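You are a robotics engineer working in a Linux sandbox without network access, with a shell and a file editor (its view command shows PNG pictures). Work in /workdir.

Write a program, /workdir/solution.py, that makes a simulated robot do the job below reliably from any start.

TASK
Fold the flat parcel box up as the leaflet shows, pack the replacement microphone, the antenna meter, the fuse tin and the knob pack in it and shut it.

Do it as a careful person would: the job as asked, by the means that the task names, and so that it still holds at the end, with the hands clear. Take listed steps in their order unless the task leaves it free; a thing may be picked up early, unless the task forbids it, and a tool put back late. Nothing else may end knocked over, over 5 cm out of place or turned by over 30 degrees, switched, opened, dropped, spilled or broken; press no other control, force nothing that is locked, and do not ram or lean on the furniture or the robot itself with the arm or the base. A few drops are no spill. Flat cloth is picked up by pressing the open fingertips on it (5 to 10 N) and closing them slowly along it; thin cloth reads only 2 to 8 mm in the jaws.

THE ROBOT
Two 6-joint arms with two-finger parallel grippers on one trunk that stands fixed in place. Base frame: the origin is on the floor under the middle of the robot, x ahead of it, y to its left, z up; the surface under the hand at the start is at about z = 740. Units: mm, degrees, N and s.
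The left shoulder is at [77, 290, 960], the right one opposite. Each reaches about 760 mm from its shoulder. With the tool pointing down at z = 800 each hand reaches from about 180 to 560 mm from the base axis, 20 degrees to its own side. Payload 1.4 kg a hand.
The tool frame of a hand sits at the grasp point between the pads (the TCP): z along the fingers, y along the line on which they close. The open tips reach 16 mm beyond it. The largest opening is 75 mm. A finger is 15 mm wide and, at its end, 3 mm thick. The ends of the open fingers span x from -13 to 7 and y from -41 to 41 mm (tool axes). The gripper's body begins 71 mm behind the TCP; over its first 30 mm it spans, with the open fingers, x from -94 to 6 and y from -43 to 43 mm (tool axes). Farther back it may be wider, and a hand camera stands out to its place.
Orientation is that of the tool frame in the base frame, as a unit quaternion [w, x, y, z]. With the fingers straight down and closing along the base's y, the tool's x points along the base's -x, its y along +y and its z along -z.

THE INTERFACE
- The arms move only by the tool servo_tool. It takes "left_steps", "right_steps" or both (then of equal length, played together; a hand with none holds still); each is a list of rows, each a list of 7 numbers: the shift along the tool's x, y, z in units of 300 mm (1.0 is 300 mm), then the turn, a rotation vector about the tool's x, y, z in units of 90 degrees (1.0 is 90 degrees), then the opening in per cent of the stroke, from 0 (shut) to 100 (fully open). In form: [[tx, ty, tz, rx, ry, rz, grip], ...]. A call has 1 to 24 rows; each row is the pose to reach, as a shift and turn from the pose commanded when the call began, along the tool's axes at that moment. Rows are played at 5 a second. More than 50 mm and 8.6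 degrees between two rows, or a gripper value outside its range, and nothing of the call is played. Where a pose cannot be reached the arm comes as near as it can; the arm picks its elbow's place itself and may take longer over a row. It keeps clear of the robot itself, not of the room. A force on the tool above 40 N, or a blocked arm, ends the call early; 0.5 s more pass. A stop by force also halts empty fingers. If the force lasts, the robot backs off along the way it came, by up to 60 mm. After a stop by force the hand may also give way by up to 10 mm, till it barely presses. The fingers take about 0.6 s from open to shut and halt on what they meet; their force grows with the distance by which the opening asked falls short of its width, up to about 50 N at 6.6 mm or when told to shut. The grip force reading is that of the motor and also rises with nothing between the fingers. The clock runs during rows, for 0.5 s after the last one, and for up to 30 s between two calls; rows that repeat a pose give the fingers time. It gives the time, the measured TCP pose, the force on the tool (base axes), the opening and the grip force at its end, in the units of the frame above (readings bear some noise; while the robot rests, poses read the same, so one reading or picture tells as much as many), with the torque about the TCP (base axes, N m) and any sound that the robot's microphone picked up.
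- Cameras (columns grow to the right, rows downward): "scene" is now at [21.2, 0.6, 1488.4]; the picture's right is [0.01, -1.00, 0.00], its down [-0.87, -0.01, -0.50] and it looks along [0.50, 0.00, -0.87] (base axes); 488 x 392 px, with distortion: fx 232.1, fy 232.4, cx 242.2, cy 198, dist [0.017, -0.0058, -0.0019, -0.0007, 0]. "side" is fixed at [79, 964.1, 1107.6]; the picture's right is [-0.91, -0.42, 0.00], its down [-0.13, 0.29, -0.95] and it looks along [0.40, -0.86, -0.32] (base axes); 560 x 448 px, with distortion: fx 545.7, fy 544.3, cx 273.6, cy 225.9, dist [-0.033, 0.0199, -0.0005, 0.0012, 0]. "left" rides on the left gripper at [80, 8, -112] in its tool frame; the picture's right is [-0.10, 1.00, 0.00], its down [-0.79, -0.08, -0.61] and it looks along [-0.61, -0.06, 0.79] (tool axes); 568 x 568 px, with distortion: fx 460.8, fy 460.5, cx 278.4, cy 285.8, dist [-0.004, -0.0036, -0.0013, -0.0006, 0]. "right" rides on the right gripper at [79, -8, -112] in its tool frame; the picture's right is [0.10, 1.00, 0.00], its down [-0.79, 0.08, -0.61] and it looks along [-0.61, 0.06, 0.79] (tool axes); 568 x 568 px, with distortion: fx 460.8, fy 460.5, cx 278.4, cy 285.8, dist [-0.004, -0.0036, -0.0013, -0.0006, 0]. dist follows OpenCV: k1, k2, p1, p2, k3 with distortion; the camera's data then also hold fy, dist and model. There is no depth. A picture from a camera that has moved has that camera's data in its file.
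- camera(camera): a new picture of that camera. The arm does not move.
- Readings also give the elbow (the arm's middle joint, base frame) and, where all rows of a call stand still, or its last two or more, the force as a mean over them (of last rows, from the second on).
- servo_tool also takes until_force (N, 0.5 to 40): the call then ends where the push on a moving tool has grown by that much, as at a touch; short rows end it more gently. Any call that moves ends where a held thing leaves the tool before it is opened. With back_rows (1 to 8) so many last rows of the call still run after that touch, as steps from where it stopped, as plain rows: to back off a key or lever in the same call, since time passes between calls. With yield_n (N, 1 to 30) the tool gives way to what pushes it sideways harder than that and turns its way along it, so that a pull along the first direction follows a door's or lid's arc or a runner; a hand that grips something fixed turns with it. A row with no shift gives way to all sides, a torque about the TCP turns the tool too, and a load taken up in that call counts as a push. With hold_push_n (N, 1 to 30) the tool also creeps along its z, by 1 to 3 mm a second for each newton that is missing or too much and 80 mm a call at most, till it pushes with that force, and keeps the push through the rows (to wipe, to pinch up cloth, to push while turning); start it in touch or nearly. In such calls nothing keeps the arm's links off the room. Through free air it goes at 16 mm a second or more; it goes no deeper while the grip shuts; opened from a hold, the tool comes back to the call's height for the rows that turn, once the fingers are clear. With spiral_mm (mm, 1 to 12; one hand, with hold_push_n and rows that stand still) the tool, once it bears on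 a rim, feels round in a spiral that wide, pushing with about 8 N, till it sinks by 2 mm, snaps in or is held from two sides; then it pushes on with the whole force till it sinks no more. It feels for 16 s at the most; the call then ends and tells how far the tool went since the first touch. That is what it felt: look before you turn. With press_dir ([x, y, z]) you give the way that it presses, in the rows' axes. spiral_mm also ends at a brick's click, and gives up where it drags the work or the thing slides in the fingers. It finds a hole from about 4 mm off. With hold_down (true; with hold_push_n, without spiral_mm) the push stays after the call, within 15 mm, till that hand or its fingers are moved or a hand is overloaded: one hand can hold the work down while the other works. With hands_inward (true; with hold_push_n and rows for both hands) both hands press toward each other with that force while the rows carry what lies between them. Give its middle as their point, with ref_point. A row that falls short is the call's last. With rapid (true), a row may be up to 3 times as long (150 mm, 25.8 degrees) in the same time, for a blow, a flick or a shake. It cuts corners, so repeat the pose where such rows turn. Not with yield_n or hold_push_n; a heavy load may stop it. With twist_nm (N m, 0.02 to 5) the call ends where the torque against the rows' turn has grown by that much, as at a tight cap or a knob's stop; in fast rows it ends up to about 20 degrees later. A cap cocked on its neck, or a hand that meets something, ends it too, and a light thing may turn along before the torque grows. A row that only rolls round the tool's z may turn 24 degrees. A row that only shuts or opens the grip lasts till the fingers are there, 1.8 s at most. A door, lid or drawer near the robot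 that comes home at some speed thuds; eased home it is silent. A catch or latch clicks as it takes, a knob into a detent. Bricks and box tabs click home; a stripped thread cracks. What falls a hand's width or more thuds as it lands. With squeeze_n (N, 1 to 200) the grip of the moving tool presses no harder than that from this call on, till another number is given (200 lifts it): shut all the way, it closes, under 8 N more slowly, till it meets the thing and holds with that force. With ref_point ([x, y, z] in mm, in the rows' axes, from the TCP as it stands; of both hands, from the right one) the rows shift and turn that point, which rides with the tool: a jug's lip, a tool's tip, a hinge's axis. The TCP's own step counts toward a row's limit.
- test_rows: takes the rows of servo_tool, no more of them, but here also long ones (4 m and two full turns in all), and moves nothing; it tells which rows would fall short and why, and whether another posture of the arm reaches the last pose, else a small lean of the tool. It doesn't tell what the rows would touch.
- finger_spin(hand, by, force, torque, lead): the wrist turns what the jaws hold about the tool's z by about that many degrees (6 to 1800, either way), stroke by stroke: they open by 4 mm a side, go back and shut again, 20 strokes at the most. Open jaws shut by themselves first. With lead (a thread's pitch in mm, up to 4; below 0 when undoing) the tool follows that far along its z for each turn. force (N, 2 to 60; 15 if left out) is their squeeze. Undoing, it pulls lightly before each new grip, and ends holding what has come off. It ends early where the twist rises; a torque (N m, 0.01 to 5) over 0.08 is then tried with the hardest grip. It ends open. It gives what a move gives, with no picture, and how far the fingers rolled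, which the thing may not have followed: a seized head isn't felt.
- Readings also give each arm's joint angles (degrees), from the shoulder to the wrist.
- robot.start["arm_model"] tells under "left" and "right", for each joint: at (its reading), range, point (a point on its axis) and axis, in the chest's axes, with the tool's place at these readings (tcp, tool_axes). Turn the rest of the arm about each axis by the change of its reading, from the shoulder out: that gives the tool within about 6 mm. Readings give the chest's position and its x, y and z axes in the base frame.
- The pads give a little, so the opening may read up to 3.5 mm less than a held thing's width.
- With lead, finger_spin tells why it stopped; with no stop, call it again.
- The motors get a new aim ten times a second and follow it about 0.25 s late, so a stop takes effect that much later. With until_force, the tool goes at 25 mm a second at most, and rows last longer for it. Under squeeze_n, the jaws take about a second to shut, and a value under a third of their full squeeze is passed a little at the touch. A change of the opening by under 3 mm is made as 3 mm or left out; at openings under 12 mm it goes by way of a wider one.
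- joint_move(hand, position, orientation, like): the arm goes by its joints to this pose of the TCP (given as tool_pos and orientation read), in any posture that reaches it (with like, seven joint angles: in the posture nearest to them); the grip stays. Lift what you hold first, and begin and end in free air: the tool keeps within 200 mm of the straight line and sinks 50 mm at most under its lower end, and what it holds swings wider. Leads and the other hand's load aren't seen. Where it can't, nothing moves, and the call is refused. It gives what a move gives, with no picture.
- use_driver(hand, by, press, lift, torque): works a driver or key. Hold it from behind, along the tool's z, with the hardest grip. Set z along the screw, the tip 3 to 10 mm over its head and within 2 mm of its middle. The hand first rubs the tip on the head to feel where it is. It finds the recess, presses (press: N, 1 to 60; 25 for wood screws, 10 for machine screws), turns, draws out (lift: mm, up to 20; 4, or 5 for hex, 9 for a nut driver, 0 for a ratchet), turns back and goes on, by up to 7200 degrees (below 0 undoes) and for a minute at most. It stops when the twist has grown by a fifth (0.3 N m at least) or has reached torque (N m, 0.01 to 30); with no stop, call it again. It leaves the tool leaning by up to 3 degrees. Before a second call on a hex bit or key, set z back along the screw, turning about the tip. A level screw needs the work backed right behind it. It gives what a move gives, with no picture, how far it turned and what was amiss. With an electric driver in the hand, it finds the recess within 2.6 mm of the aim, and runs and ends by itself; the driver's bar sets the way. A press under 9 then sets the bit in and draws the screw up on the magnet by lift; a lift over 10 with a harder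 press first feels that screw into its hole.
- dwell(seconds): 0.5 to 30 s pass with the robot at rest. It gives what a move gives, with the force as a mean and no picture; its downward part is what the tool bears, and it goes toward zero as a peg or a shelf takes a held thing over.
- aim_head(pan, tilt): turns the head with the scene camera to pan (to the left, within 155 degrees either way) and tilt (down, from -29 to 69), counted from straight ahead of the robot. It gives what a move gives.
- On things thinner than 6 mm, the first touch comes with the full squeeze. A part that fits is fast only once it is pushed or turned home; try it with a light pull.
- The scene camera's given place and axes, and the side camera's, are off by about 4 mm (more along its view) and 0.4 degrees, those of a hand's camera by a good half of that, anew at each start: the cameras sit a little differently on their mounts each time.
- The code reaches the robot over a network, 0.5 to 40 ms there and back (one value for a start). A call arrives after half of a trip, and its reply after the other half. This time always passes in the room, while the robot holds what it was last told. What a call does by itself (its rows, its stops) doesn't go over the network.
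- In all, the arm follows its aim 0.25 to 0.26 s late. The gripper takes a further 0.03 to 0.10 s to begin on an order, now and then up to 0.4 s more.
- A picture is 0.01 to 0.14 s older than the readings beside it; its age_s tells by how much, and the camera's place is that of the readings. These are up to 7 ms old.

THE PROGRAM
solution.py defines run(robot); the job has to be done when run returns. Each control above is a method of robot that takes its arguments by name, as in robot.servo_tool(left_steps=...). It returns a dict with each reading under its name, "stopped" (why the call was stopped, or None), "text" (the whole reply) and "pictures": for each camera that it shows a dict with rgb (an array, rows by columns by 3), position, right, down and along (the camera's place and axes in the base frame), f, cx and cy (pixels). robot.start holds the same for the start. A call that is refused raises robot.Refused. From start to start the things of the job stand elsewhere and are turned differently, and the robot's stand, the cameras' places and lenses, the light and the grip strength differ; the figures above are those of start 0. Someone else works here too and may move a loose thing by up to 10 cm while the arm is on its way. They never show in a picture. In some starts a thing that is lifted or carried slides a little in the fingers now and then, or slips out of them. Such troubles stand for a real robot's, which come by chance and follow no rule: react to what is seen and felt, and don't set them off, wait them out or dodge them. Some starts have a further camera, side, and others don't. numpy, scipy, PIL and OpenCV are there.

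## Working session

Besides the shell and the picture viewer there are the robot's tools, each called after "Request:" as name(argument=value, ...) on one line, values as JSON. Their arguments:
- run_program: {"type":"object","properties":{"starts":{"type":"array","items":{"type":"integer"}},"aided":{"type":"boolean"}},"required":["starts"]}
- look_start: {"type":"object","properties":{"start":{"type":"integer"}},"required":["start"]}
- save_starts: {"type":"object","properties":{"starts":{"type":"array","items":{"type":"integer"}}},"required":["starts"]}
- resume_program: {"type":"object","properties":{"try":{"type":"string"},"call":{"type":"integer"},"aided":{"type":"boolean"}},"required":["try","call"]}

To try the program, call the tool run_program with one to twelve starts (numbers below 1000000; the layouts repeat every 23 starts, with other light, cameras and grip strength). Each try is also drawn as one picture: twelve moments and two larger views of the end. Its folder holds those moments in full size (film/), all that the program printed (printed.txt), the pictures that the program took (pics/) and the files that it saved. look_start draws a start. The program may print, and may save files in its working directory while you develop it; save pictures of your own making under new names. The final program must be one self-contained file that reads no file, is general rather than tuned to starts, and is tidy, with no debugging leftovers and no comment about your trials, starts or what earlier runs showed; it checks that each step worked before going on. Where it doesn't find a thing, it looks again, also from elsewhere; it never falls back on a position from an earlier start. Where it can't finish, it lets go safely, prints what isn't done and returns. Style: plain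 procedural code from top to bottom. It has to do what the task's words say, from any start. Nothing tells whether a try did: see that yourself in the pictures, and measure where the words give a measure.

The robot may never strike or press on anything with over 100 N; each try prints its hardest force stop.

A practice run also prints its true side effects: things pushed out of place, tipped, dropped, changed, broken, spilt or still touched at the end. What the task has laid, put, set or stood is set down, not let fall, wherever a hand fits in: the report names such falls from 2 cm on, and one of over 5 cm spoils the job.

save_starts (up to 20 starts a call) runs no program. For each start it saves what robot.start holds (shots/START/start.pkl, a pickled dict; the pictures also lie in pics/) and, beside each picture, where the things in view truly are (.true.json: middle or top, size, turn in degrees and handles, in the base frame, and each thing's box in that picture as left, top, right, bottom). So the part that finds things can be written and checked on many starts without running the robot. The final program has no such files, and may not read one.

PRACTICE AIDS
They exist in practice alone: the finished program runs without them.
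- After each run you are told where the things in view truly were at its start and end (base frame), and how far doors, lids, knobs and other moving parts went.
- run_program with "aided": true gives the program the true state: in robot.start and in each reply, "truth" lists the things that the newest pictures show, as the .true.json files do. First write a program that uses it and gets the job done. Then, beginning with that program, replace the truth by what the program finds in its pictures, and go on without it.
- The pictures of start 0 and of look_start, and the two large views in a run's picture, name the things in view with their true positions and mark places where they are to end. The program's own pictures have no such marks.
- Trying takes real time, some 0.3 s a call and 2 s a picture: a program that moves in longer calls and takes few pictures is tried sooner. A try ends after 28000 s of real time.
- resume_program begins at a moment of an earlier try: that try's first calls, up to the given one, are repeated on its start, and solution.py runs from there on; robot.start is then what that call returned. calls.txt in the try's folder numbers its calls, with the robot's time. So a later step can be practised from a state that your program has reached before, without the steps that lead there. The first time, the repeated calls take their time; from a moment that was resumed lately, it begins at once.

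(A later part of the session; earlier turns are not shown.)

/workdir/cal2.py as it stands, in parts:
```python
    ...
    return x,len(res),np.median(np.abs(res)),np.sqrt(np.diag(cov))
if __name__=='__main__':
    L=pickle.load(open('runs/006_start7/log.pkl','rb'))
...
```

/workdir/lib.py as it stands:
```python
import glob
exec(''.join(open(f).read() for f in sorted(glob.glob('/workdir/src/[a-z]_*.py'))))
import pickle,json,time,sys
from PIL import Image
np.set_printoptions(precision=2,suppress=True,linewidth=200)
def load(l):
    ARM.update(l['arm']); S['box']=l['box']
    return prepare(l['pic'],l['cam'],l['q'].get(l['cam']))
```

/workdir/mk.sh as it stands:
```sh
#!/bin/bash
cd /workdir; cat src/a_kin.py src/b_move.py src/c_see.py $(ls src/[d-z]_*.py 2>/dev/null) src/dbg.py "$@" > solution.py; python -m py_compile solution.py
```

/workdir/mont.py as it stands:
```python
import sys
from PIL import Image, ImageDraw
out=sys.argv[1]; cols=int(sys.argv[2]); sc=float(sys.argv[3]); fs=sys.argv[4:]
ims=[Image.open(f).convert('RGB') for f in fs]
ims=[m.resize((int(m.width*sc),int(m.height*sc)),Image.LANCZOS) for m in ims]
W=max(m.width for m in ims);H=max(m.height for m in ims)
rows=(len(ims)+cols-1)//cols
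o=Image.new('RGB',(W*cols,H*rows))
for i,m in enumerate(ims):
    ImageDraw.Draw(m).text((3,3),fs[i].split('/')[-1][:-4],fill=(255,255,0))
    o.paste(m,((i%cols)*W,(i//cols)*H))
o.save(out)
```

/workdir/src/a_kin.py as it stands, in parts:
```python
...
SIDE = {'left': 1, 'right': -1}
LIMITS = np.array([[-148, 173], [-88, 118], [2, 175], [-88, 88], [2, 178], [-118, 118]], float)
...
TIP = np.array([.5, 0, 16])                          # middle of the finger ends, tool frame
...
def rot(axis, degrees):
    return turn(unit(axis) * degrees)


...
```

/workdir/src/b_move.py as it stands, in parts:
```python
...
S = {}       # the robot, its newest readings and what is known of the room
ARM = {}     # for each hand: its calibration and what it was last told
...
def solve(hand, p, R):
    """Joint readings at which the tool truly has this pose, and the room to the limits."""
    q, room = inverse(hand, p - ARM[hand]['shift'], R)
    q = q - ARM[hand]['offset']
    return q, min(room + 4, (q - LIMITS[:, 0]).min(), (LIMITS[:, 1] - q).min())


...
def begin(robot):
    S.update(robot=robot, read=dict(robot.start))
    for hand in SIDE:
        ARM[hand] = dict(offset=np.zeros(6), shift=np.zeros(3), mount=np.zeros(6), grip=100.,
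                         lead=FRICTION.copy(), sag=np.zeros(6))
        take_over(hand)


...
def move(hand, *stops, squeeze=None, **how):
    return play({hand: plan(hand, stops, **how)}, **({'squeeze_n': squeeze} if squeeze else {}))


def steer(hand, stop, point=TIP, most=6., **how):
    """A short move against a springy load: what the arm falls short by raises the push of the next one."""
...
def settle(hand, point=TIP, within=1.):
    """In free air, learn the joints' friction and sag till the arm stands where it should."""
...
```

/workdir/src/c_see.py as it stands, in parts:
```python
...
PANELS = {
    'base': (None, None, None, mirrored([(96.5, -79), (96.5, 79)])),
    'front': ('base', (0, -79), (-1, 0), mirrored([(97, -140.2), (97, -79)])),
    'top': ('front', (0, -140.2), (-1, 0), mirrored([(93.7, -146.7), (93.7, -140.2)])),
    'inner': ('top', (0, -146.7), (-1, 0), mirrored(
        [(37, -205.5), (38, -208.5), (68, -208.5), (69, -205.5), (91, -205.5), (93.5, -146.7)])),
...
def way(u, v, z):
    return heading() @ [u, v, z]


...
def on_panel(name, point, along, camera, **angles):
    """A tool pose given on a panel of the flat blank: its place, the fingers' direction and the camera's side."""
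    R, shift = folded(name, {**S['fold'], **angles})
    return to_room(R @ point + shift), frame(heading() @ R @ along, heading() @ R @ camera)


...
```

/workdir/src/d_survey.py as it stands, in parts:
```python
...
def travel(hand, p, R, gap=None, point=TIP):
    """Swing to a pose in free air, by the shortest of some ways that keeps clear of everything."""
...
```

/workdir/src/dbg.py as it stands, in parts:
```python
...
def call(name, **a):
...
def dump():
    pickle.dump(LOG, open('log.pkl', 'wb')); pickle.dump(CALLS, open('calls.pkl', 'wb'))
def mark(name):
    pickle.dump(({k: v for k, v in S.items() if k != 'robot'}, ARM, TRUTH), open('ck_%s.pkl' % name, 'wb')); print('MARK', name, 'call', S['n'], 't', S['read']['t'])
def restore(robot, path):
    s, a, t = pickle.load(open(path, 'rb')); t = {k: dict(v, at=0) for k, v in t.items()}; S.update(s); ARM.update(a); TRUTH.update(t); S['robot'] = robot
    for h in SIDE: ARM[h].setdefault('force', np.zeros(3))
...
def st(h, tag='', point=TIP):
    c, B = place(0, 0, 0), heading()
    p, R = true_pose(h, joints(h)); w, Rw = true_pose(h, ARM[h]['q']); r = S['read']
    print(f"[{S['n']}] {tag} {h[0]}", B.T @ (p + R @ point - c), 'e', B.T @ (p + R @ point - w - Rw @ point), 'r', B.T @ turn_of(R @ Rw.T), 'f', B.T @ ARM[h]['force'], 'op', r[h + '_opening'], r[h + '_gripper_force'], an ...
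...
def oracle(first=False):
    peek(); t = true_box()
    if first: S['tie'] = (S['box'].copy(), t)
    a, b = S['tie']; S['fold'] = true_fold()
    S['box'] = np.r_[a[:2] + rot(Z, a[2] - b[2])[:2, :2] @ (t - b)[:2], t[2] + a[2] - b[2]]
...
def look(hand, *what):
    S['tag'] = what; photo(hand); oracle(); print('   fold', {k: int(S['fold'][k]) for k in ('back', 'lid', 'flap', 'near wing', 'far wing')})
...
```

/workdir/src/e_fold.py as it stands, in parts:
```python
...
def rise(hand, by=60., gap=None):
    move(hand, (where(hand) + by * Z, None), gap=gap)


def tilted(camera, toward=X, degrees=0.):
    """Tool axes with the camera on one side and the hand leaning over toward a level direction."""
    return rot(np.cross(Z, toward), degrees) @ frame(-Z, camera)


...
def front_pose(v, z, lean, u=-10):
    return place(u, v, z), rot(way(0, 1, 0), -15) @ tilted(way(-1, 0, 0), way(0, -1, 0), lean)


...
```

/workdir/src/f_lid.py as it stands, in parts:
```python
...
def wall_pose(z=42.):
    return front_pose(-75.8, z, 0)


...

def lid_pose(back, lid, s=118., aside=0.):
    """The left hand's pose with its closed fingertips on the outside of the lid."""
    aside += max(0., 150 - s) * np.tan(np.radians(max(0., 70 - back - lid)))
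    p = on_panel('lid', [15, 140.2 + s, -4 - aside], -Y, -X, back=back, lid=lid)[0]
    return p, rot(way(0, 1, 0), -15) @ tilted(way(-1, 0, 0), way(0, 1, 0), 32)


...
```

View /workdir/v/a.png

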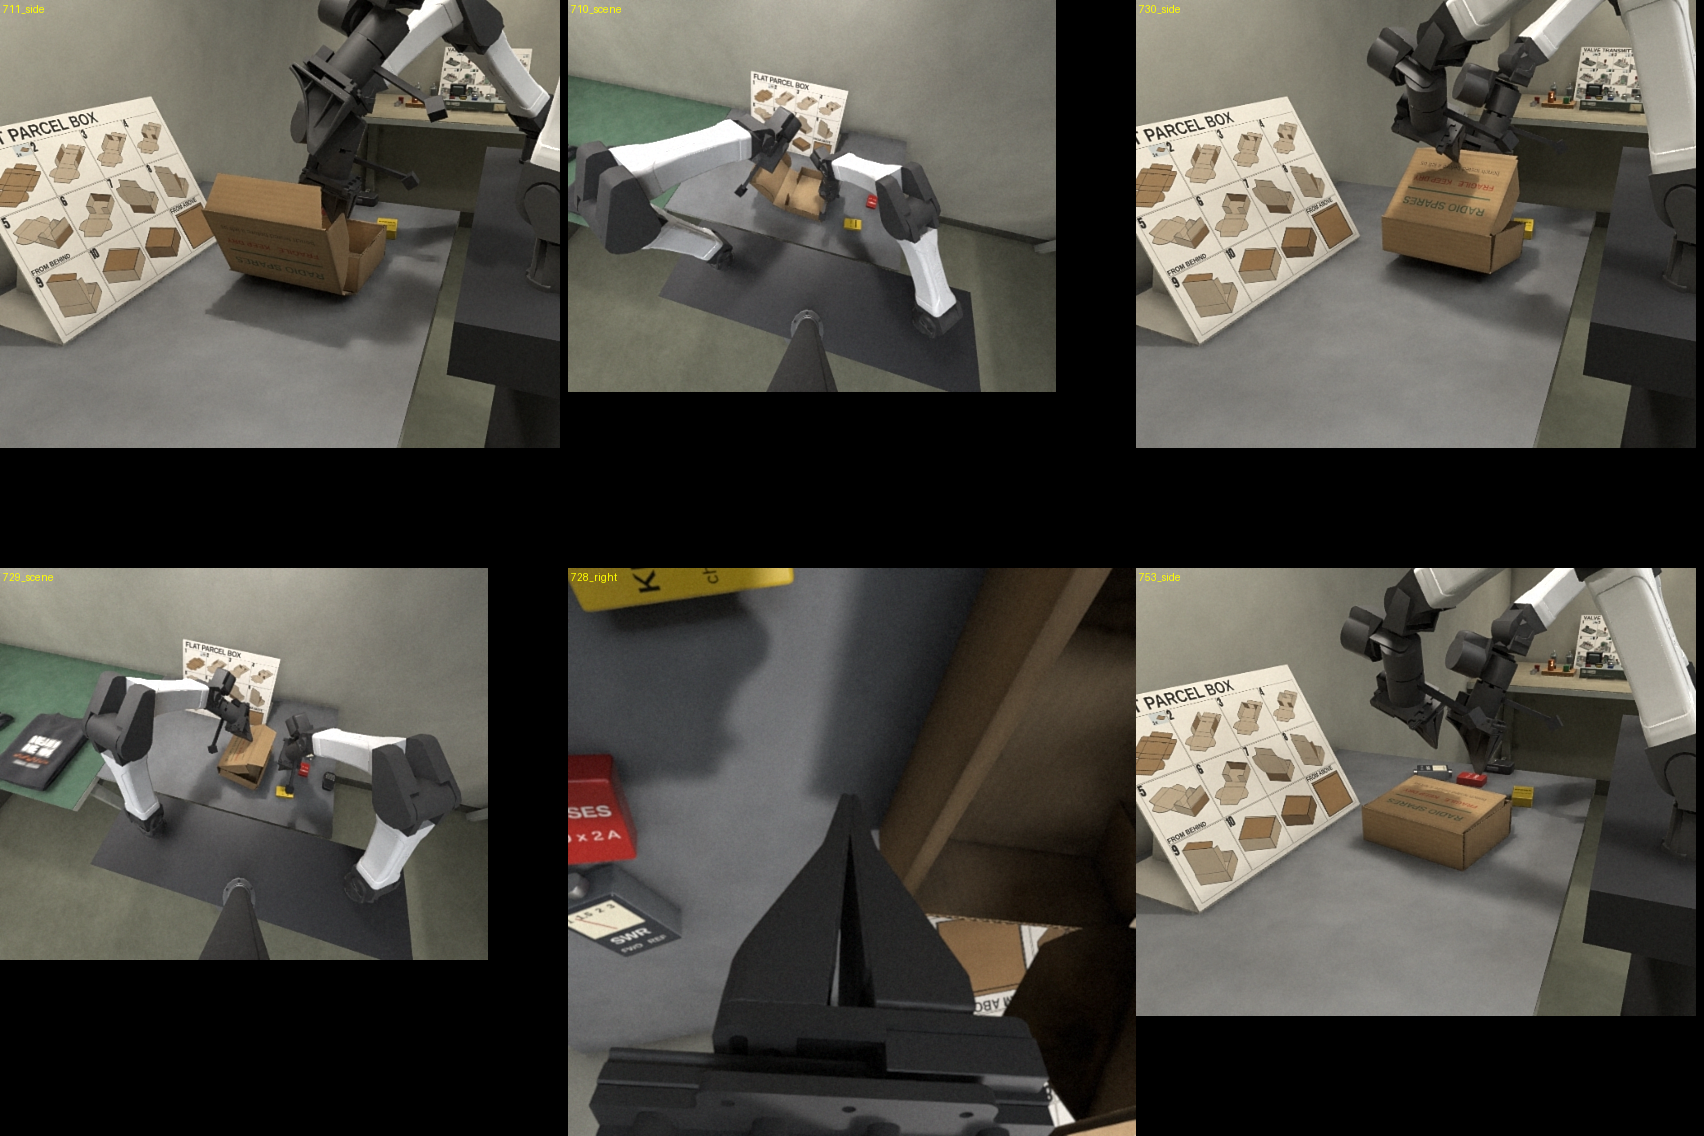

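```bash
cd /workdir && python - <<'E'
s=open('src/f_lid.py').read()
s=s[:s.index("def lid_pose(")]
s+='''def lid_pose(back, lid, s, aside=0.):
    """The left hand's pose with its closed fingertips on the outside of the lid, s from its crease."""
    p = on_panel('lid', [0, 140.2 + s, -3.5 - aside], -Y, -X, back=back, lid=lid)[0]
    lean = np.interp(back + lid, (50, 100, 180), (70, 45, 35))
    return p, rot(way(0, 1, 0), -15) @ tilted(way(-1, 0, 0), way(0, 1, 0), lean)


def flap_pose(lid, flap, aside=0.):
    """The right hand's pose with the side of its closed fingers at the flap's edge."""
    edge = on_panel('flap', [0, 341.3, 0], -Y, -X, back=90, lid=lid, flap=flap)[0]
    return edge + way(0, -5 - aside, -12), front_pose(0, 0, 6)[1]


def shut_lid():
    hand = 'left'
    travel('right', *front_pose(-100, 75, 40, 0), 0)
    move('right', front_pose(-92, 50, 40, 0), step=10)
    settle('right', within=2)
    move('right', front_pose(-82.5, 50, 40, 0), step=3)
    st('right', 'stop')
    back, lid = S['fold']['back'], S['fold']['lid']
    p, R = lid_pose(back, lid, 25, 30)
    travel(hand, p - 40 * R[:, 2], R, 0)
    move(hand, (p, R), lid_pose(back, lid, 25, 8), step=10)
    settle(hand, within=2)
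    for share in np.linspace(0, 1, 6):
        steer(hand, lid_pose(back + (90 - back) * share, lid + 9 * share, 25), step=8)
        st(hand, 'raise')
    for angle, s in (lid + 9, 28), (46, 40), (50, 55), (54, 70), (57, 85), (58, 95):
        steer(hand, lid_pose(90, angle, s), step=6)
        st(hand, 'lid')
    look('right', 'flap')
    mark('ajar')
    flap = S['fold']['flap']
    move('right', front_pose(-125, 60, 40, 0), flap_pose(58, flap, 35), flap_pose(58, flap, 8), step=12)
    settle('right', within=2)
    look('right', 'flap')
    for angle in np.linspace(flap, 106, 7):
        steer('right', flap_pose(58, angle), step=4)
        st('right', 'flap')
    for lid in 62, 66, 70, 74:
        steer(hand, lid_pose(90, lid, 95), step=4)
        steer('right', front_pose(-66, 77, 6, 0), step=4)
        st(hand, 'in')
    look('right', 'flap')
    move('right', front_pose(-120, 82, 15, 0), step=8)
    for lid in 80, 85, 90:
        steer(hand, lid_pose(90, lid, 100), step=4)
        st(hand, 'down')
    move(hand, (None, None), force=(0, 0, -8), rows=4)
    call('dwell', seconds=4)
    st(hand, 'pressed')
    rise(hand, 80)
    call('dwell', seconds=10)
    look(hand)
    st(hand, 'shut')
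'''
open('src/f_lid.py','w').write(s)
E
cat > dev/x17.py <<'E'
def run(robot):
    begin(robot); restore(robot, '/workdir/runs/037_start7/ck_flap.pkl')
    try:
        move('right', wall_pose(), rows=3)
        move('right', (None, None), gap=36, rest=1)
        move('right', wall_pose(100), step=15)
        oracle()
        shut_lid()
    finally: dump()
E
./mk.sh dev/x17.py
```

```text
(no output)
```

Request:
resume_program(try="037_start7", call=643, aided=true)

```text
start 7: the program crashed; ended at 981 s after 9 calls; force stops 0; side effects: none; picture: runs/038_start7/film.png
truly, at the start (base frame, mm): flat parcel box middle [440.0, 136.0, 741.0], turned 7.0 degrees; replacement microphone middle [419.0, -250.0, 752.0], turned -96.0 degrees; flat parcel box inside top [440.0, 138.0, 743.0], turned 7.0 degrees; antenna meter middle [541.0, -155.0, 751.0], turned 112.0 degrees; fuse tin middle [448.0, -146.0, 749.0], turned 87.0 degrees; knob pack middle [325.0, -83.0, 750.0], turned -172.0 degrees; flat parcel box left side middle [314.0, 121.0, 741.0], turned to 0.0 degrees (shut 90.0, open 0.0); flat parcel box left front ear middle [326.0, 17.0, 741.0], turned to -0.0 degrees (shut 90.0, open 0.0); flat parcel box left back ear middle [302.0, 226.0, 741.0], turned to 0.0 degrees (shut 90.0, open 0.0); flat parcel box inner wall middle [461.0, -40.0, 741.0], turned to -0.0 degrees (shut 90.0, open 0.0); flat parcel box front wall middle [453.0, 27.0, 741.0], turned to -0.0 degrees (shut 90.0, open 0.0); flat parcel box back wall middle [427.0, 245.0, 741.0], turned to -0.0 degrees (shut 90.0, open 0.0); flat parcel box wall top middle [457.0, -7.0, 741.0], turned to -0.0 degrees (shut 90.0, open 0.0); flat parcel box left lid wing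 middle [300.0, 339.0, 741.0], turned to 0.0 degrees (shut 90.0, open 0.0); flat parcel box right side middle [566.0, 151.0, 741.0], turned to -0.0 degrees (shut 90.0, open 0.0); flat parcel box lid middle [415.0, 349.0, 741.0], turned to 0.0 degrees (shut 90.0, open 0.0)
truly, at the end (base frame, mm): flat parcel box middle [408.0, 111.0, 741.0], turned -4.0 degrees; replacement microphone middle [419.0, -250.0, 752.0], turned -96.0 degrees; flat parcel box inside top [408.0, 112.0, 743.0], turned -4.0 degrees; antenna meter middle [541.0, -155.0, 751.0], turned 112.0 degrees; fuse tin middle [448.0, -146.0, 749.0], turned 87.0 degrees; knob pack middle [325.0, -83.0, 750.0], turned -172.0 degrees; flat parcel box wall top middle [403.0, 35.0, 803.0], turned to 80.9 degrees (shut 90.0, open 0.0); flat parcel box front wall middle [403.0, 32.0, 772.0], turned to 89.6 degrees (shut 90.0, open 0.0); flat parcel box inner wall middle [403.0, 39.0, 774.0], turned to 98.4 degrees (shut 90.0, open 0.0); flat parcel box left front ear middle [335.0, 40.0, 773.0], turned to 89.6 degrees (shut 90.0, open 0.0); flat parcel box right front ear middle [470.0, 30.0, 773.0], turned to 89.6 degrees (shut 90.0, open 0.0); flat parcel box lid flap middle [422.0, 314.0, 916.0], turned to 55.0 degrees (shut 90.0, open 0.0); flat parcel box left side middle [311.0, 117.0, 772.0], turned to 88.8 degrees (shut 90.0, open 0.0); flat parcel box left lid wing middle [326.0, 273.0, 845.0], turned to 88.0 degrees (shut 90.0, open 0.0); flat parcel box right side middle [505.0, 104.0, 772.0], turned to 88.8 degrees (shut 90.0, open 0.0); flat parcel box lid middle [420.0, 285.0, 830.0], turned to 32.9 degrees (shut 90.0, open 0.0)
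truly, parts that move: flat parcel box left side turns from 90 (shut) to 0 (open) degrees: 0 at the start, 0 to 88.8 on the way, 88.8 at the end; flat parcel box left front ear turns from 90 (shut) to 0 (open) degrees: -0 at the start, -0 to 89.6 on the way, 89.6 at the end; flat parcel box left back ear turns from 90 (shut) to 0 (open) degrees: 0 at the start, 0 to 85.4 on the way, 82 at the end; flat parcel box inner wall turns from 90 (shut) to 0 (open) degrees: -0 at the start, -0 to 99.2 on the way, 98.4 at the end; flat parcel box front wall turns from 90 (shut) to 0 (open) degrees: -0 at the start, -0 to 89.8 on the way, 89.6 at the end; flat parcel box back wall turns from 90 (shut) to 0 (open) degrees: -0 at the start, -0 to 43.2 on the way, 42.9 at the end; flat parcel box wall top turns from 90 (shut) to 0 (open) degrees: -0 at the start, -0 to 81.3 on the way, 80.9 at the end; flat parcel box left lid wing turns from 90 (shut) to 0 (open) degrees: 0 at the start, 0 to 88 on the way, 88 at the end
   travel right wanted 18 got 18
[652] stop r [ -0.5 -84.   50.4] e [-0.5 -1.5  0.4] r [ 0.1  0.  -0.1] f [0. 0. 0.] op 0.0 0.1 BW=42? FW=89 IW=98 LBE=82? LFE=89 LLW=88 LS=88 L=32 LF=55 RBE=89? RFE=89 RLW=89? RS=88 WT=80 box [408, 111, 741] -4 0 
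Traceback (most recent call last):
  File "solution.py", line 1257, in run
    shut_lid()
    ~~~~~~~~^^
  File "solution.py", line 1142, in shut_lid
    travel(hand, p - 40 * R[:, 2], R, 0)
    ~~~~~~^^^^^^^^^^^^^^^^^^^^^^^^^^^^^^
  File "solution.py", line 659, in travel
    raise GiveUp('a pose is out of the %s arm\'s reach' % hand)
<run_path>.GiveUp: a pose is out of the left arm's reach
```

```bash
cd /workdir && cat > t13.py <<'E'
from lib import *
for h in SIDE: ARM[h]=dict(offset=np.zeros(6), shift=np.zeros(3), mount=np.zeros(6))
S['fold']={k:0. for k in PANELS}
def room(h,p,R): return solve(h,p-R@TIP,R)
for box in (405,110,-4),(405,70,-4),(405,70,10),(385,110,-4),(430,110,-4):
  S['box']=np.array(box,float)
  print(box)
  for tilt in (-15,0,15,30):
    row=[]
    for (b,l,s,aside,lean) in (25,33,25,30,66),(25,33,25,0,66),(55,36,25,0,50),(90,42,25,0,40),(90,58,95,0,38),(90,90,100,0,35):
        p=on_panel('lid',[0,140.2+s,-3.5-aside],-Y,-X,back=b,lid=l)[0]
        R=rot(way(0,1,0),tilt)@tilted(way(-1,0,0),way(0,1,0),lean)
        q,r=room('left',p,R); row.append('%3d:%d'%(r,np.argmin(np.minimum(q-LIMITS[:,0],LIMITS[:,1]-q))+1))
    print(tilt,*row, room('left',*lid_pose(25,33,25))[0] if tilt==-15 else '')
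E
python t13.py
```

```text
(405, 110, -4)
-15  12:4  18:4  36:5  47:5  52:5  57:5 [-17.71  60.81  81.08  69.53  27.41 -50.89]
0   1:4   6:4  28:4  40:4  42:4  52:4 
15 -12:4  -6:4  10:4  19:4  21:4  29:4 
30 -33:4 -21:4  -8:4  -2:4  -1:4   5:4 
(405, 70, -4)
-15  24:5  22:5  36:5  49:5  54:5  59:5 [-12.24  56.14  89.5   55.82  24.97 -39.78]
0  12:4  18:4  36:4  45:4  45:4  54:4 
15  -1:4   3:4  17:4  23:4  24:4  32:4 
30 -18:4 -11:4  -2:4   1:4   0:4   6:4 
(405, 70, 10)
-15  21:5  21:5  39:5  46:3  55:3  55:3 [-15.44  40.68 122.17  14.49  23.16 -13.46]
0  23:5  22:5  38:5  50:5  54:5  58:5 
15  25:5  23:5  37:5  44:4  42:4  49:4 
30  17:4  22:4  24:4  25:4  23:4  28:4 
(385, 110, -4)
-15  14:4  20:4  36:5  47:5  52:5  55:3 [-18.6   57.89  87.74  67.24  27.89 -52.51]
0   5:4  10:4  31:4  42:4  45:4  53:5 
15  -6:4  -1:4  14:4  23:4  25:4  34:4 
30 -19:4 -13:4  -2:4   3:4   4:4  12:4 
(430, 110, -4)
-15   8:4  15:4  36:5  47:5  52:5  56:5 [-16.7   65.03  71.72  72.99  26.9  -49.  ]
0  -5:4   1:4  24:4  36:4  38:4  47:4 
15 -27:4 -15:4   4:4  13:4  15:4  23:4 
30 -32:4 -32:4 -24:4 -13:4 -13:4  -7:4 
```

```bash
cd /workdir && python - <<'E'
s=open('src/f_lid.py').read()
s=s.replace("return p, rot(way(0, 1, 0), -15) @ tilted(way(-1, 0, 0), way(0, 1, 0), lean)","return p, rot(way(0, 1, 0), -28) @ tilted(way(-1, 0, 0), way(0, 1, 0), lean)")
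s=s.replace("""    p, R = lid_pose(back, lid, 25, 30)
    travel(hand, p - 40 * R[:, 2], R, 0)
    move(hand, (p, R), lid_pose(back, lid, 25, 8), step=10)
""","""    p, R = lid_pose(back, lid, 25, 8)
    print(S['fold'], solve(hand, p - 45 * R[:, 2] - R @ TIP, R))
    travel(hand, p - 45 * R[:, 2], R, 0)
    move(hand, (p, R), step=10)
""")
open('src/f_lid.py','w').write(s)
E
./mk.sh dev/x17.py
```

```text
(no output)
```

Request:
resume_program(try="037_start7", call=643, aided=true)

```text
start 7: the program ran to its end; ended at 1050 s after 66 calls; force stops 0; side effects: none; picture: runs/039_start7/film.png
truly, at the start (base frame, mm): flat parcel box middle [440.0, 136.0, 741.0], turned 7.0 degrees; replacement microphone middle [419.0, -250.0, 752.0], turned -96.0 degrees; flat parcel box inside top [440.0, 138.0, 743.0], turned 7.0 degrees; antenna meter middle [541.0, -155.0, 751.0], turned 112.0 degrees; fuse tin middle [448.0, -146.0, 749.0], turned 87.0 degrees; knob pack middle [325.0, -83.0, 750.0], turned -172.0 degrees; flat parcel box left side middle [314.0, 121.0, 741.0], turned to 0.0 degrees (shut 90.0, open 0.0); flat parcel box left front ear middle [326.0, 17.0, 741.0], turned to -0.0 degrees (shut 90.0, open 0.0); flat parcel box left back ear middle [302.0, 226.0, 741.0], turned to 0.0 degrees (shut 90.0, open 0.0); flat parcel box inner wall middle [461.0, -40.0, 741.0], turned to -0.0 degrees (shut 90.0, open 0.0); flat parcel box front wall middle [453.0, 27.0, 741.0], turned to -0.0 degrees (shut 90.0, open 0.0); flat parcel box back wall middle [427.0, 245.0, 741.0], turned to -0.0 degrees (shut 90.0, open 0.0); flat parcel box wall top middle [457.0, -7.0, 741.0], turned to -0.0 degrees (shut 90.0, open 0.0); flat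 parcel box left lid wing middle [300.0, 339.0, 741.0], turned to 0.0 degrees (shut 90.0, open 0.0); flat parcel box right side middle [566.0, 151.0, 741.0], turned to -0.0 degrees (shut 90.0, open 0.0); flat parcel box lid middle [415.0, 349.0, 741.0], turned to 0.0 degrees (shut 90.0, open 0.0)
truly, at the end (base frame, mm): flat parcel box middle [411.0, 112.0, 741.0], turned -4.0 degrees; replacement microphone middle [419.0, -250.0, 752.0], turned -96.0 degrees; antenna meter middle [541.0, -155.0, 751.0], turned 112.0 degrees; fuse tin middle [448.0, -146.0, 749.0], turned 87.0 degrees; knob pack middle [325.0, -83.0, 750.0], turned -172.0 degrees; flat parcel box wall top middle [406.0, 36.0, 803.0], turned to 81.2 degrees (shut 90.0, open 0.0); flat parcel box front wall middle [405.0, 33.0, 772.0], turned to 89.6 degrees (shut 90.0, open 0.0); flat parcel box inner wall middle [406.0, 40.0, 773.0], turned to 98.1 degrees (shut 90.0, open 0.0); flat parcel box lid flap middle [406.0, 44.0, 770.0], turned to 86.1 degrees (shut 90.0, open 0.0); flat parcel box lid middle [411.0, 118.0, 799.0], turned to 93.8 degrees (shut 90.0, open 0.0); flat parcel box left lid wing middle [319.0, 122.0, 776.0], turned to 88.4 degrees (shut 90.0, open 0.0); flat parcel box back wall middle [416.0, 192.0, 772.0], turned to 88.8 degrees (shut 90.0, open 0.0); flat parcel box left side middle [314.0, 119.0, 772.0], turned to 89.6 degrees (shut 90.0, open 0.0); flat parcel box right lid wing middle [503.0, 110.0, 776.0], turned to 89.0 degrees (shut 90.0, open 0.0); flat parcel box right side middle [507.0, 106.0, 772.0], turned to 89.6 degrees (shut 90.0, open 0.0); box leaflet middle [720.0, 267.0, 873.0], turned -93.0 degrees
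truly, parts that move: flat parcel box left side turns from 90 (shut) to 0 (open) degrees: 0 at the start, 0 to 89.6 on the way, 89.6 at the end; flat parcel box left front ear turns from 90 (shut) to 0 (open) degrees: -0 at the start, -0 to 89.9 on the way, 89.9 at the end; flat parcel box left back ear turns from 90 (shut) to 0 (open) degrees: 0 at the start, 0 to 90 on the way, 89.5 at the end; flat parcel box inner wall turns from 90 (shut) to 0 (open) degrees: -0 at the start, -0 to 99.2 on the way, 98.1 at the end; flat parcel box front wall turns from 90 (shut) to 0 (open) degrees: -0 at the start, -0 to 89.8 on the way, 89.6 at the end; flat parcel box back wall turns from 90 (shut) to 0 (open) degrees: -0 at the start, -0 to 90.4 on the way, 88.8 at the end; flat parcel box wall top turns from 90 (shut) to 0 (open) degrees: -0 at the start, -0 to 81.2 on the way, 81.2 at the end; flat parcel box left lid wing turns from 90 (shut) to 0 (open) degrees: 0 at the start, 0 to 88.4 on the way, 88.4 at the end
, 'flap': 54, 'near wing': 88, 'far wing': 89}
MARK ajar call 674 t 1008.6
   fold {'back': 90, 'lid': 57, 'flap': 54, 'near wing': 88, 'far wing': 89}
[681] flap r [   1.4 -100.2  109.7] e [1.4 0.2 1.2] r [ 0.3 -0.1  0.2] f [-0.1  0.  -0.2] op 0.0 0.1  box [409, 111, 741] -3 0 
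[682] flap r [  1.2 -98.6 103. ] e [ 1.2 -1.7  1.5] r [-0.2  0.   0. ] f [-0.1  0.3 -0.5] op 0.0 0.0 LF=59 box [409, 111, 741] -3 0 
[683] flap r [  1.  -94.4  95.3] e [ 1.  -2.1  0.2] r [-0.2  0.  -0.1] f [-0.2  0.5 -0.6] op 0.0 0.0 LF=68 box [409, 111, 741] -3 0 
[684] flap r [  0.6 -89.3  89.5] e [ 0.6 -2.6 -0.1] r [-0.1  0.3 -0.2] f [-0.3  0.8 -0.7] op 0.0 0.1 BW=89 LF=75 box [409, 111, 741] -3 0 
[685] flap r [  0.5 -82.9  83.8] e [ 0.5 -2.4 -1. ] r [-0.   0.4 -0. ] f [-0.4  1.  -0.6] op 0.0 0.0 L=60 LF=83 box [409, 111, 741] -3 0 
[686] flap r [  0.2 -75.7  79.5] e [ 0.2 -2.1 -1.4] r [0.1 0.5 0.1] f [-0.5  1.1 -0.5] op 0.0 0.1 LF=92 box [409, 111, 741] -3 0 
[687] flap r [  0.1 -70.6  76.3] e [ 0.1 -4.4 -1.9] r [-0.3  1.   0. ] f [-0.5  1.5 -0.4] op 0.0 0.0 LF=99 box [409, 111, 741] -3 0 ROOM 38
[689] in l [ -1.1  -4.1 116.1] e [-1.1 -0.9  5.7] r [-0.4 -0.5 -0.3] f [ 1.4 -2.1 -2.3] op 0.0 29.8  box [409, 111, 741] -3 0 ROOM 36
[691] in l [ -0.2  -8.2 110.4] e [-0.2 -1.8  5.8] r [-0.7 -0.3 -0.3] f [ 1.9 -2.5 -3.5] op 0.0 29.7 BW=90 L=63 LF=103 box [409, 111, 741] -3 0 ROOM 36
[693] in l [  1.7  -9.4 101.4] e [ 1.7 -0.4  2.9] r [-0.1 -0.9 -0.2] f [ 2.  -2.6 -4.2] op 0.0 29.6 BW=89 L=70 LF=100 box [411, 111, 741] -4 0 ROOM 36
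[695] in l [  2.  -10.8  93.9] e [2.  0.5 1.6] r [ 0.3 -0.9 -0.1] f [ 2.  -2.9 -4.6] op 0.0 29.9 L=75 LF=99 box [412, 112, 741] -4 0 ROOM 34
   fold {'back': 88, 'lid': 75, 'flap': 99, 'near wing': 88, 'far wing': 89}
[700] down l [ -0.7 -16.5  79.2] e [-0.7  2.4 -4.3] r [ 0.8 -0.3  0.1] f [ 1.8 -2.9 -3.8] op 0.0 29.4 L=84 LF=94 box [412, 112, 741] -4 0 
[701] down l [  0.6 -22.9  74.7] e [ 0.6 -2.5 -0.2] r [ 0.2 -0.9 -0.6] f [ 1.5 -2.3 -3.4] op 0.0 29.8 L=87 LF=92 box [412, 111, 741] -4 0 
[702] down l [  0.7 -24.   69.7] e [ 0.7 -3.   3.5] r [-0.3 -0.7 -0.8] f [ 1.6 -2.2 -3.9] op 0.0 29.7 L=90 LF=89 box [412, 111, 741] -4 0 
[704] pressed l [ -1.3 -19.   62.5] e [-1.3  2.  -3.7] r [ 0.6  0.1 -0. ] f [ 0.  0. -8.] op 0.0 28.9 L=93 LF=86 box [412, 111, 741] -4 0 
   fold {'back': 88, 'lid': 93, 'flap': 86, 'near wing': 88, 'far wing': 89}
[709] shut l [  2.9 -17.  150.3] e [3.  2.5 7.8] r [-0.6 -0.9  0.2] f [0. 0. 0.] op 0.0 29.6  box [411, 112, 741] -4 0
```

```bash
cd /workdir && head -20 runs/039_start7/printed.txt | cut -c1-250; P=runs/039_start7/pics; ls $P | grep png | tr '\n' ' '; python mont.py v/a.png 3 1 $(ls $P/*_side.png | tail -3) $(ls $P/*_right.png | tail -3)
```

```text
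   travel right wanted 18 got 18
[654] stop r [  0.7 -82.5  50.9] e [ 0.7 -0.   0.9] r [ 0.4 -0.1 -0.1] f [0. 0. 0.] op 0.0 0.0 BW=42? FW=89 IW=98 LBE=82? LFE=89 LLW=88 LS=88 L=32 LF=55 RBE=89 RFE=89? RLW=89? RS=88 WT=80 box [408, 111, 741] -4 0 
{'front': 89.6, 'top': 80.9, 'inner': 98.4, 'back': np.float64(23.672796407114646), 'lid': 32.6, 'flap': 55.0, 'near side': 88.8, 'near wing': 88.0, 'near front ear': 89.6, 'near back ear': 82.0, 'far side': 88.8, 'far wing': 89.1, 'far front ear': 8
   travel left wanted 14 got 14
[660] raise l [ -2.  151.2  43.9] e [-2.  -0.7 -1. ] r [-0.2  0.3 -0.1] f [0.2 0.1 0.1] op 0.0 29.8 BW=25 box [409, 112, 741] -4 0 
[661] raise l [ -1.1 140.1  62.8] e [-1.1  0.8  2. ] r [-0.  -0.9 -0.6] f [ 0.5 -0.3 -0.3] op 0.0 29.0 BW=37 LBE=84 L=34 box [409, 112, 741] -4 0 
[662] raise l [  1.9 125.4  75.5] e [1.9 2.2 2.3] r [ 0.3 -1.4 -0.7] f [ 0.6 -0.8 -0.9] op 0.0 29.6 BW=48 LBE=86 L=36 box [409, 112, 741] -4 0 
[663] raise l [  0.8 105.6  82.8] e [0.8 0.8 1.3] r [ 0.4 -1.3 -0.9] f [ 0.6 -1.1 -1.2] op 0.0 29.7 BW=61 LBE=87 L=39 box [409, 112, 741] -4 0 
[664] raise l [ 0.6 86.4 84.5] e [ 0.6  1.4 -0.5] r [ 0.7 -0.6 -0.4] f [ 0.6 -1.3 -1.2] op 0.0 29.7 BW=75 L=41 box [409, 112, 741] -4 0 
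[665] raise l [ 0.4 66.4 83.9] e [0.4 1.3 0.2] r [ 0.5 -0.7 -0.7] f [ 0.7 -1.6 -1.4] op 0.0 30.2 BW=88 LBE=89 L=43 box [409, 112, 741] -4 0 
[666] lid l [ 0.2 65.2 84.3] e [ 0.2  2.2 -1.7] r [ 1.  -0.5 -0.2] f [ 0.6 -1.9 -1.2] op 0.0 29.6  box [409, 112, 741] -4 0 
[667] lid l [ 0.4 53.6 92.7] e [ 0.4  1.  -0.3] r [ 0.7 -0.6 -0.4] f [ 0.6 -2.  -1.2] op 0.0 29.7 BW=90 L=45 box [409, 112, 741] -4 0 
[668] lid l [ -0.5  38.3 100.9] e [-0.5 -0.9  0.2] r [-0.1 -0.4 -0.8] f [ 0.6 -1.9 -1.2] op 0.0 29.7 L=50 box [409, 112, 741] -4 0 
[669] lid l [ -0.   23.8 107.2] e [-0.  -0.7  0.5] r [-0.1 -0.5 -0.6] f [ 0.6 -1.8 -1.2] op 0.0 29.6 L=54 box [409, 112, 741] -4 0 
[670] lid l [ -1.4   8.5 110. ] e [-1.4 -1.1 -1.9] r [ 0.5 -0.4 -0.7] f [ 0.6 -1.4 -0.8] op 0.0 29.8 L=58 box [409, 112, 741] -4 0 
[671] lid l [ -1.5   0.7 115.5] e [-1.5  0.4 -0.5] r [ 0.5 -0.5 -0.3] f [ 0.7 -1.5 -0.8] op 0.0 29.4  box [409, 112, 741] -3 0 
   fold {'back': 90, 'lid': 58, 'flap': 54, 'near wing': 88, 'far wing': 89}
MARK ajar call 674 t 1008.6
   fold {'back': 90, 'lid': 57, 'flap': 54, 'near wing': 88, 'far wing': 89}
[681] flap r [   1.4 -100.2  109.7] e [1.4 0.2 1.2] r [ 0.3 -0.1  0.2] f [-0.1  0.  -0.2] op 0.0 0.1  box [409, 111, 741] -3 0 
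714_side.png 718_scene.png 719_side.png 743_right.png 744_scene.png 745_side.png 749_right.png 750_scene.png 751_side.png 767_right.png 768_scene.png 769_side.png 778_left.png 779_scene.png 780_side.png 
```

View /workdir/v/a.png

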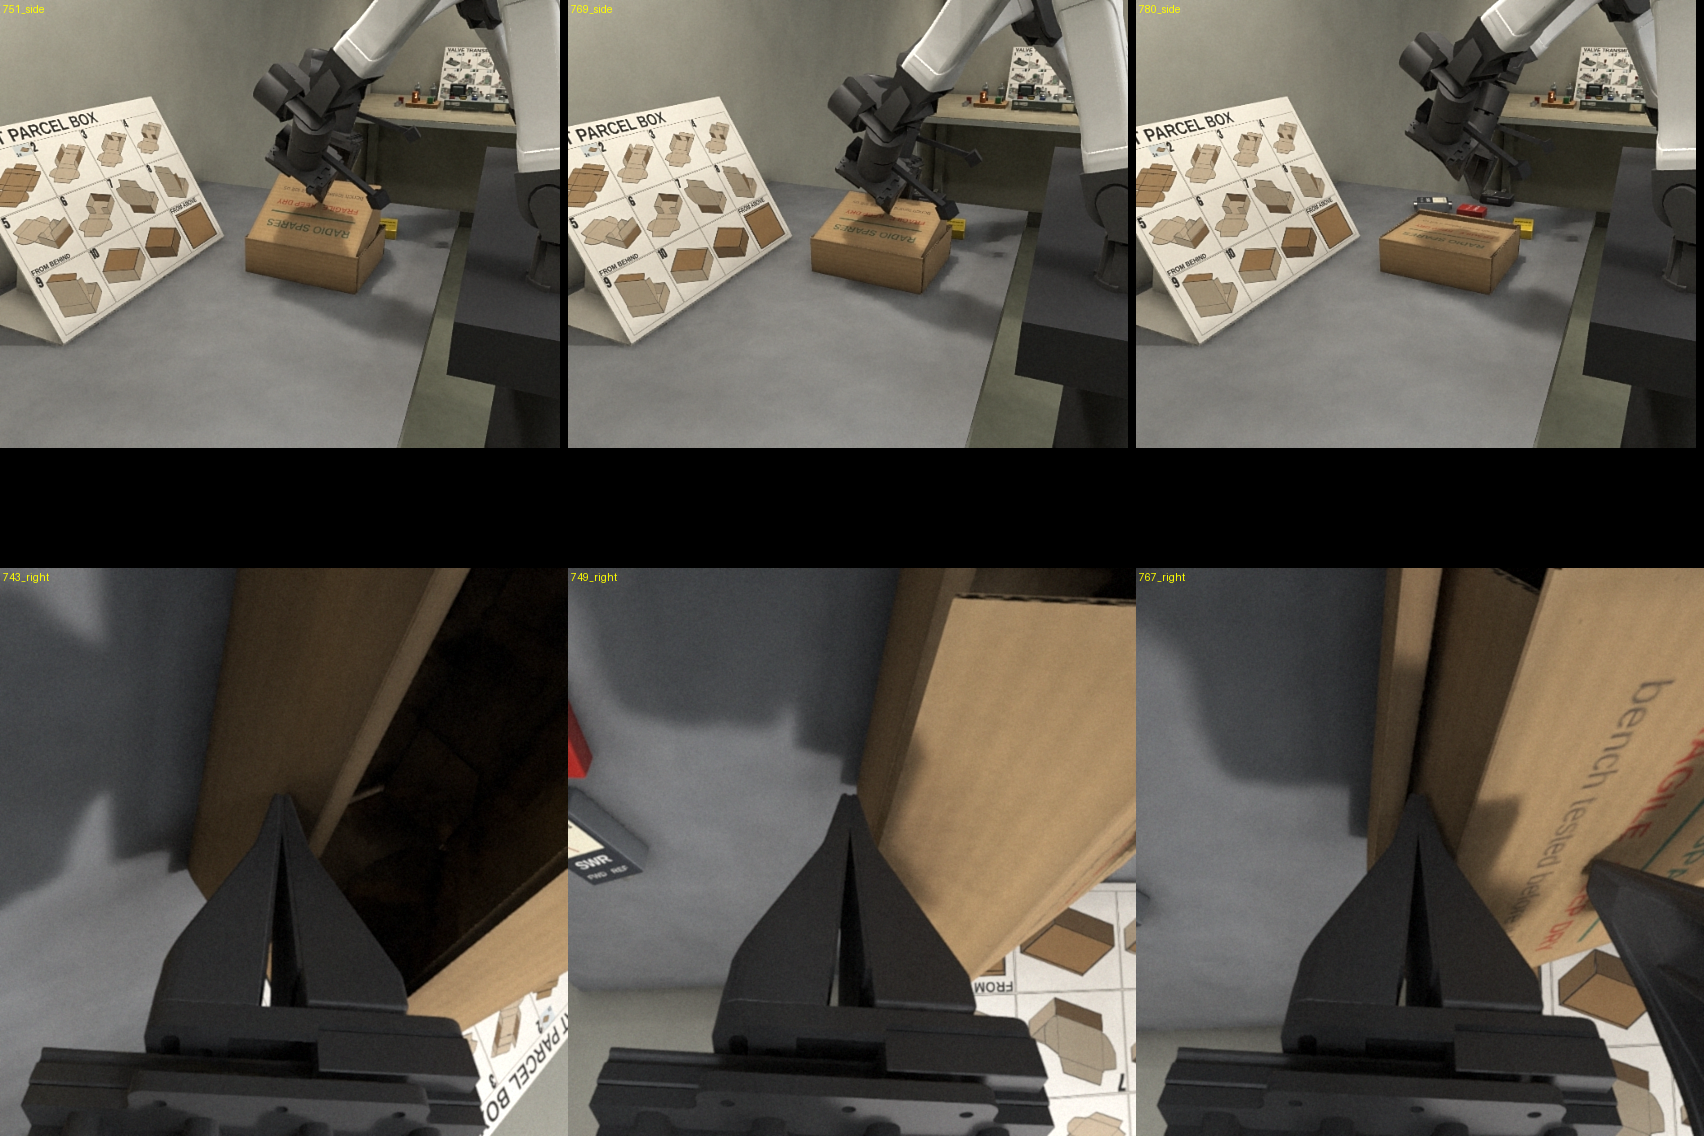

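```bash
cd /workdir; cat > ds.py <<'E'
from lib import *
def dataset(runs):
    out=[]
    for r in runs:
        for f in glob.glob('runs/%s_start*/log.pkl'%r):
            for i,l in enumerate(pickle.load(open(f,'rb'))):
                l['id']='%s/%d'%(f.split('/')[1].replace('_start','s'),l['n']); out.append(l)
    return out
if __name__=='__main__':
    D=[l for l in dataset(sys.argv[1:]) if l['cam'] in SIDE]
    print(len(D))
    n=8; W=240
    im=np.zeros((((len(D)-1)//n+1)*W,n*W,3),np.uint8)
    for i,l in enumerate(D):
        t=cv2.resize(l['pic']['rgb'],(W,W),interpolation=cv2.INTER_AREA).copy()
        cv2.putText(t,l['id']+l['cam'][0],(2,12),0,.45,(255,255,0),1)
        im[i//n*W:i//n*W+W,i%n*W:i%n*W+W]=t
    Image.fromarray(im).save('v/a.png')
E
ls runs/*/log.pkl; python ds.py 021 023 026 029 031 034 037 039
```

```text
runs/006_start7/log.pkl
runs/008_start12/log.pkl
runs/008_start7/log.pkl
runs/014_start7/log.pkl
runs/015_start1/log.pkl
runs/015_start14/log.pkl
runs/015_start19/log.pkl
runs/015_start7/log.pkl
runs/017_start7/log.pkl
runs/018_start7/log.pkl
runs/019_start7/log.pkl
runs/021_start7/log.pkl
runs/022_start7/log.pkl
runs/023_start7/log.pkl
runs/024_start7/log.pkl
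runs/025_start7/log.pkl
runs/026_start7/log.pkl
runs/027_start7/log.pkl
runs/028_start7/log.pkl
runs/029_start7/log.pkl
runs/030_start7/log.pkl
runs/031_start7/log.pkl
runs/032_start7/log.pkl
runs/033_start7/log.pkl
runs/034_start7/log.pkl
runs/035_start7/log.pkl
runs/036_start7/log.pkl
runs/037_start7/log.pkl
runs/038_start7/log.pkl
runs/039_start7/log.pkl
62
```

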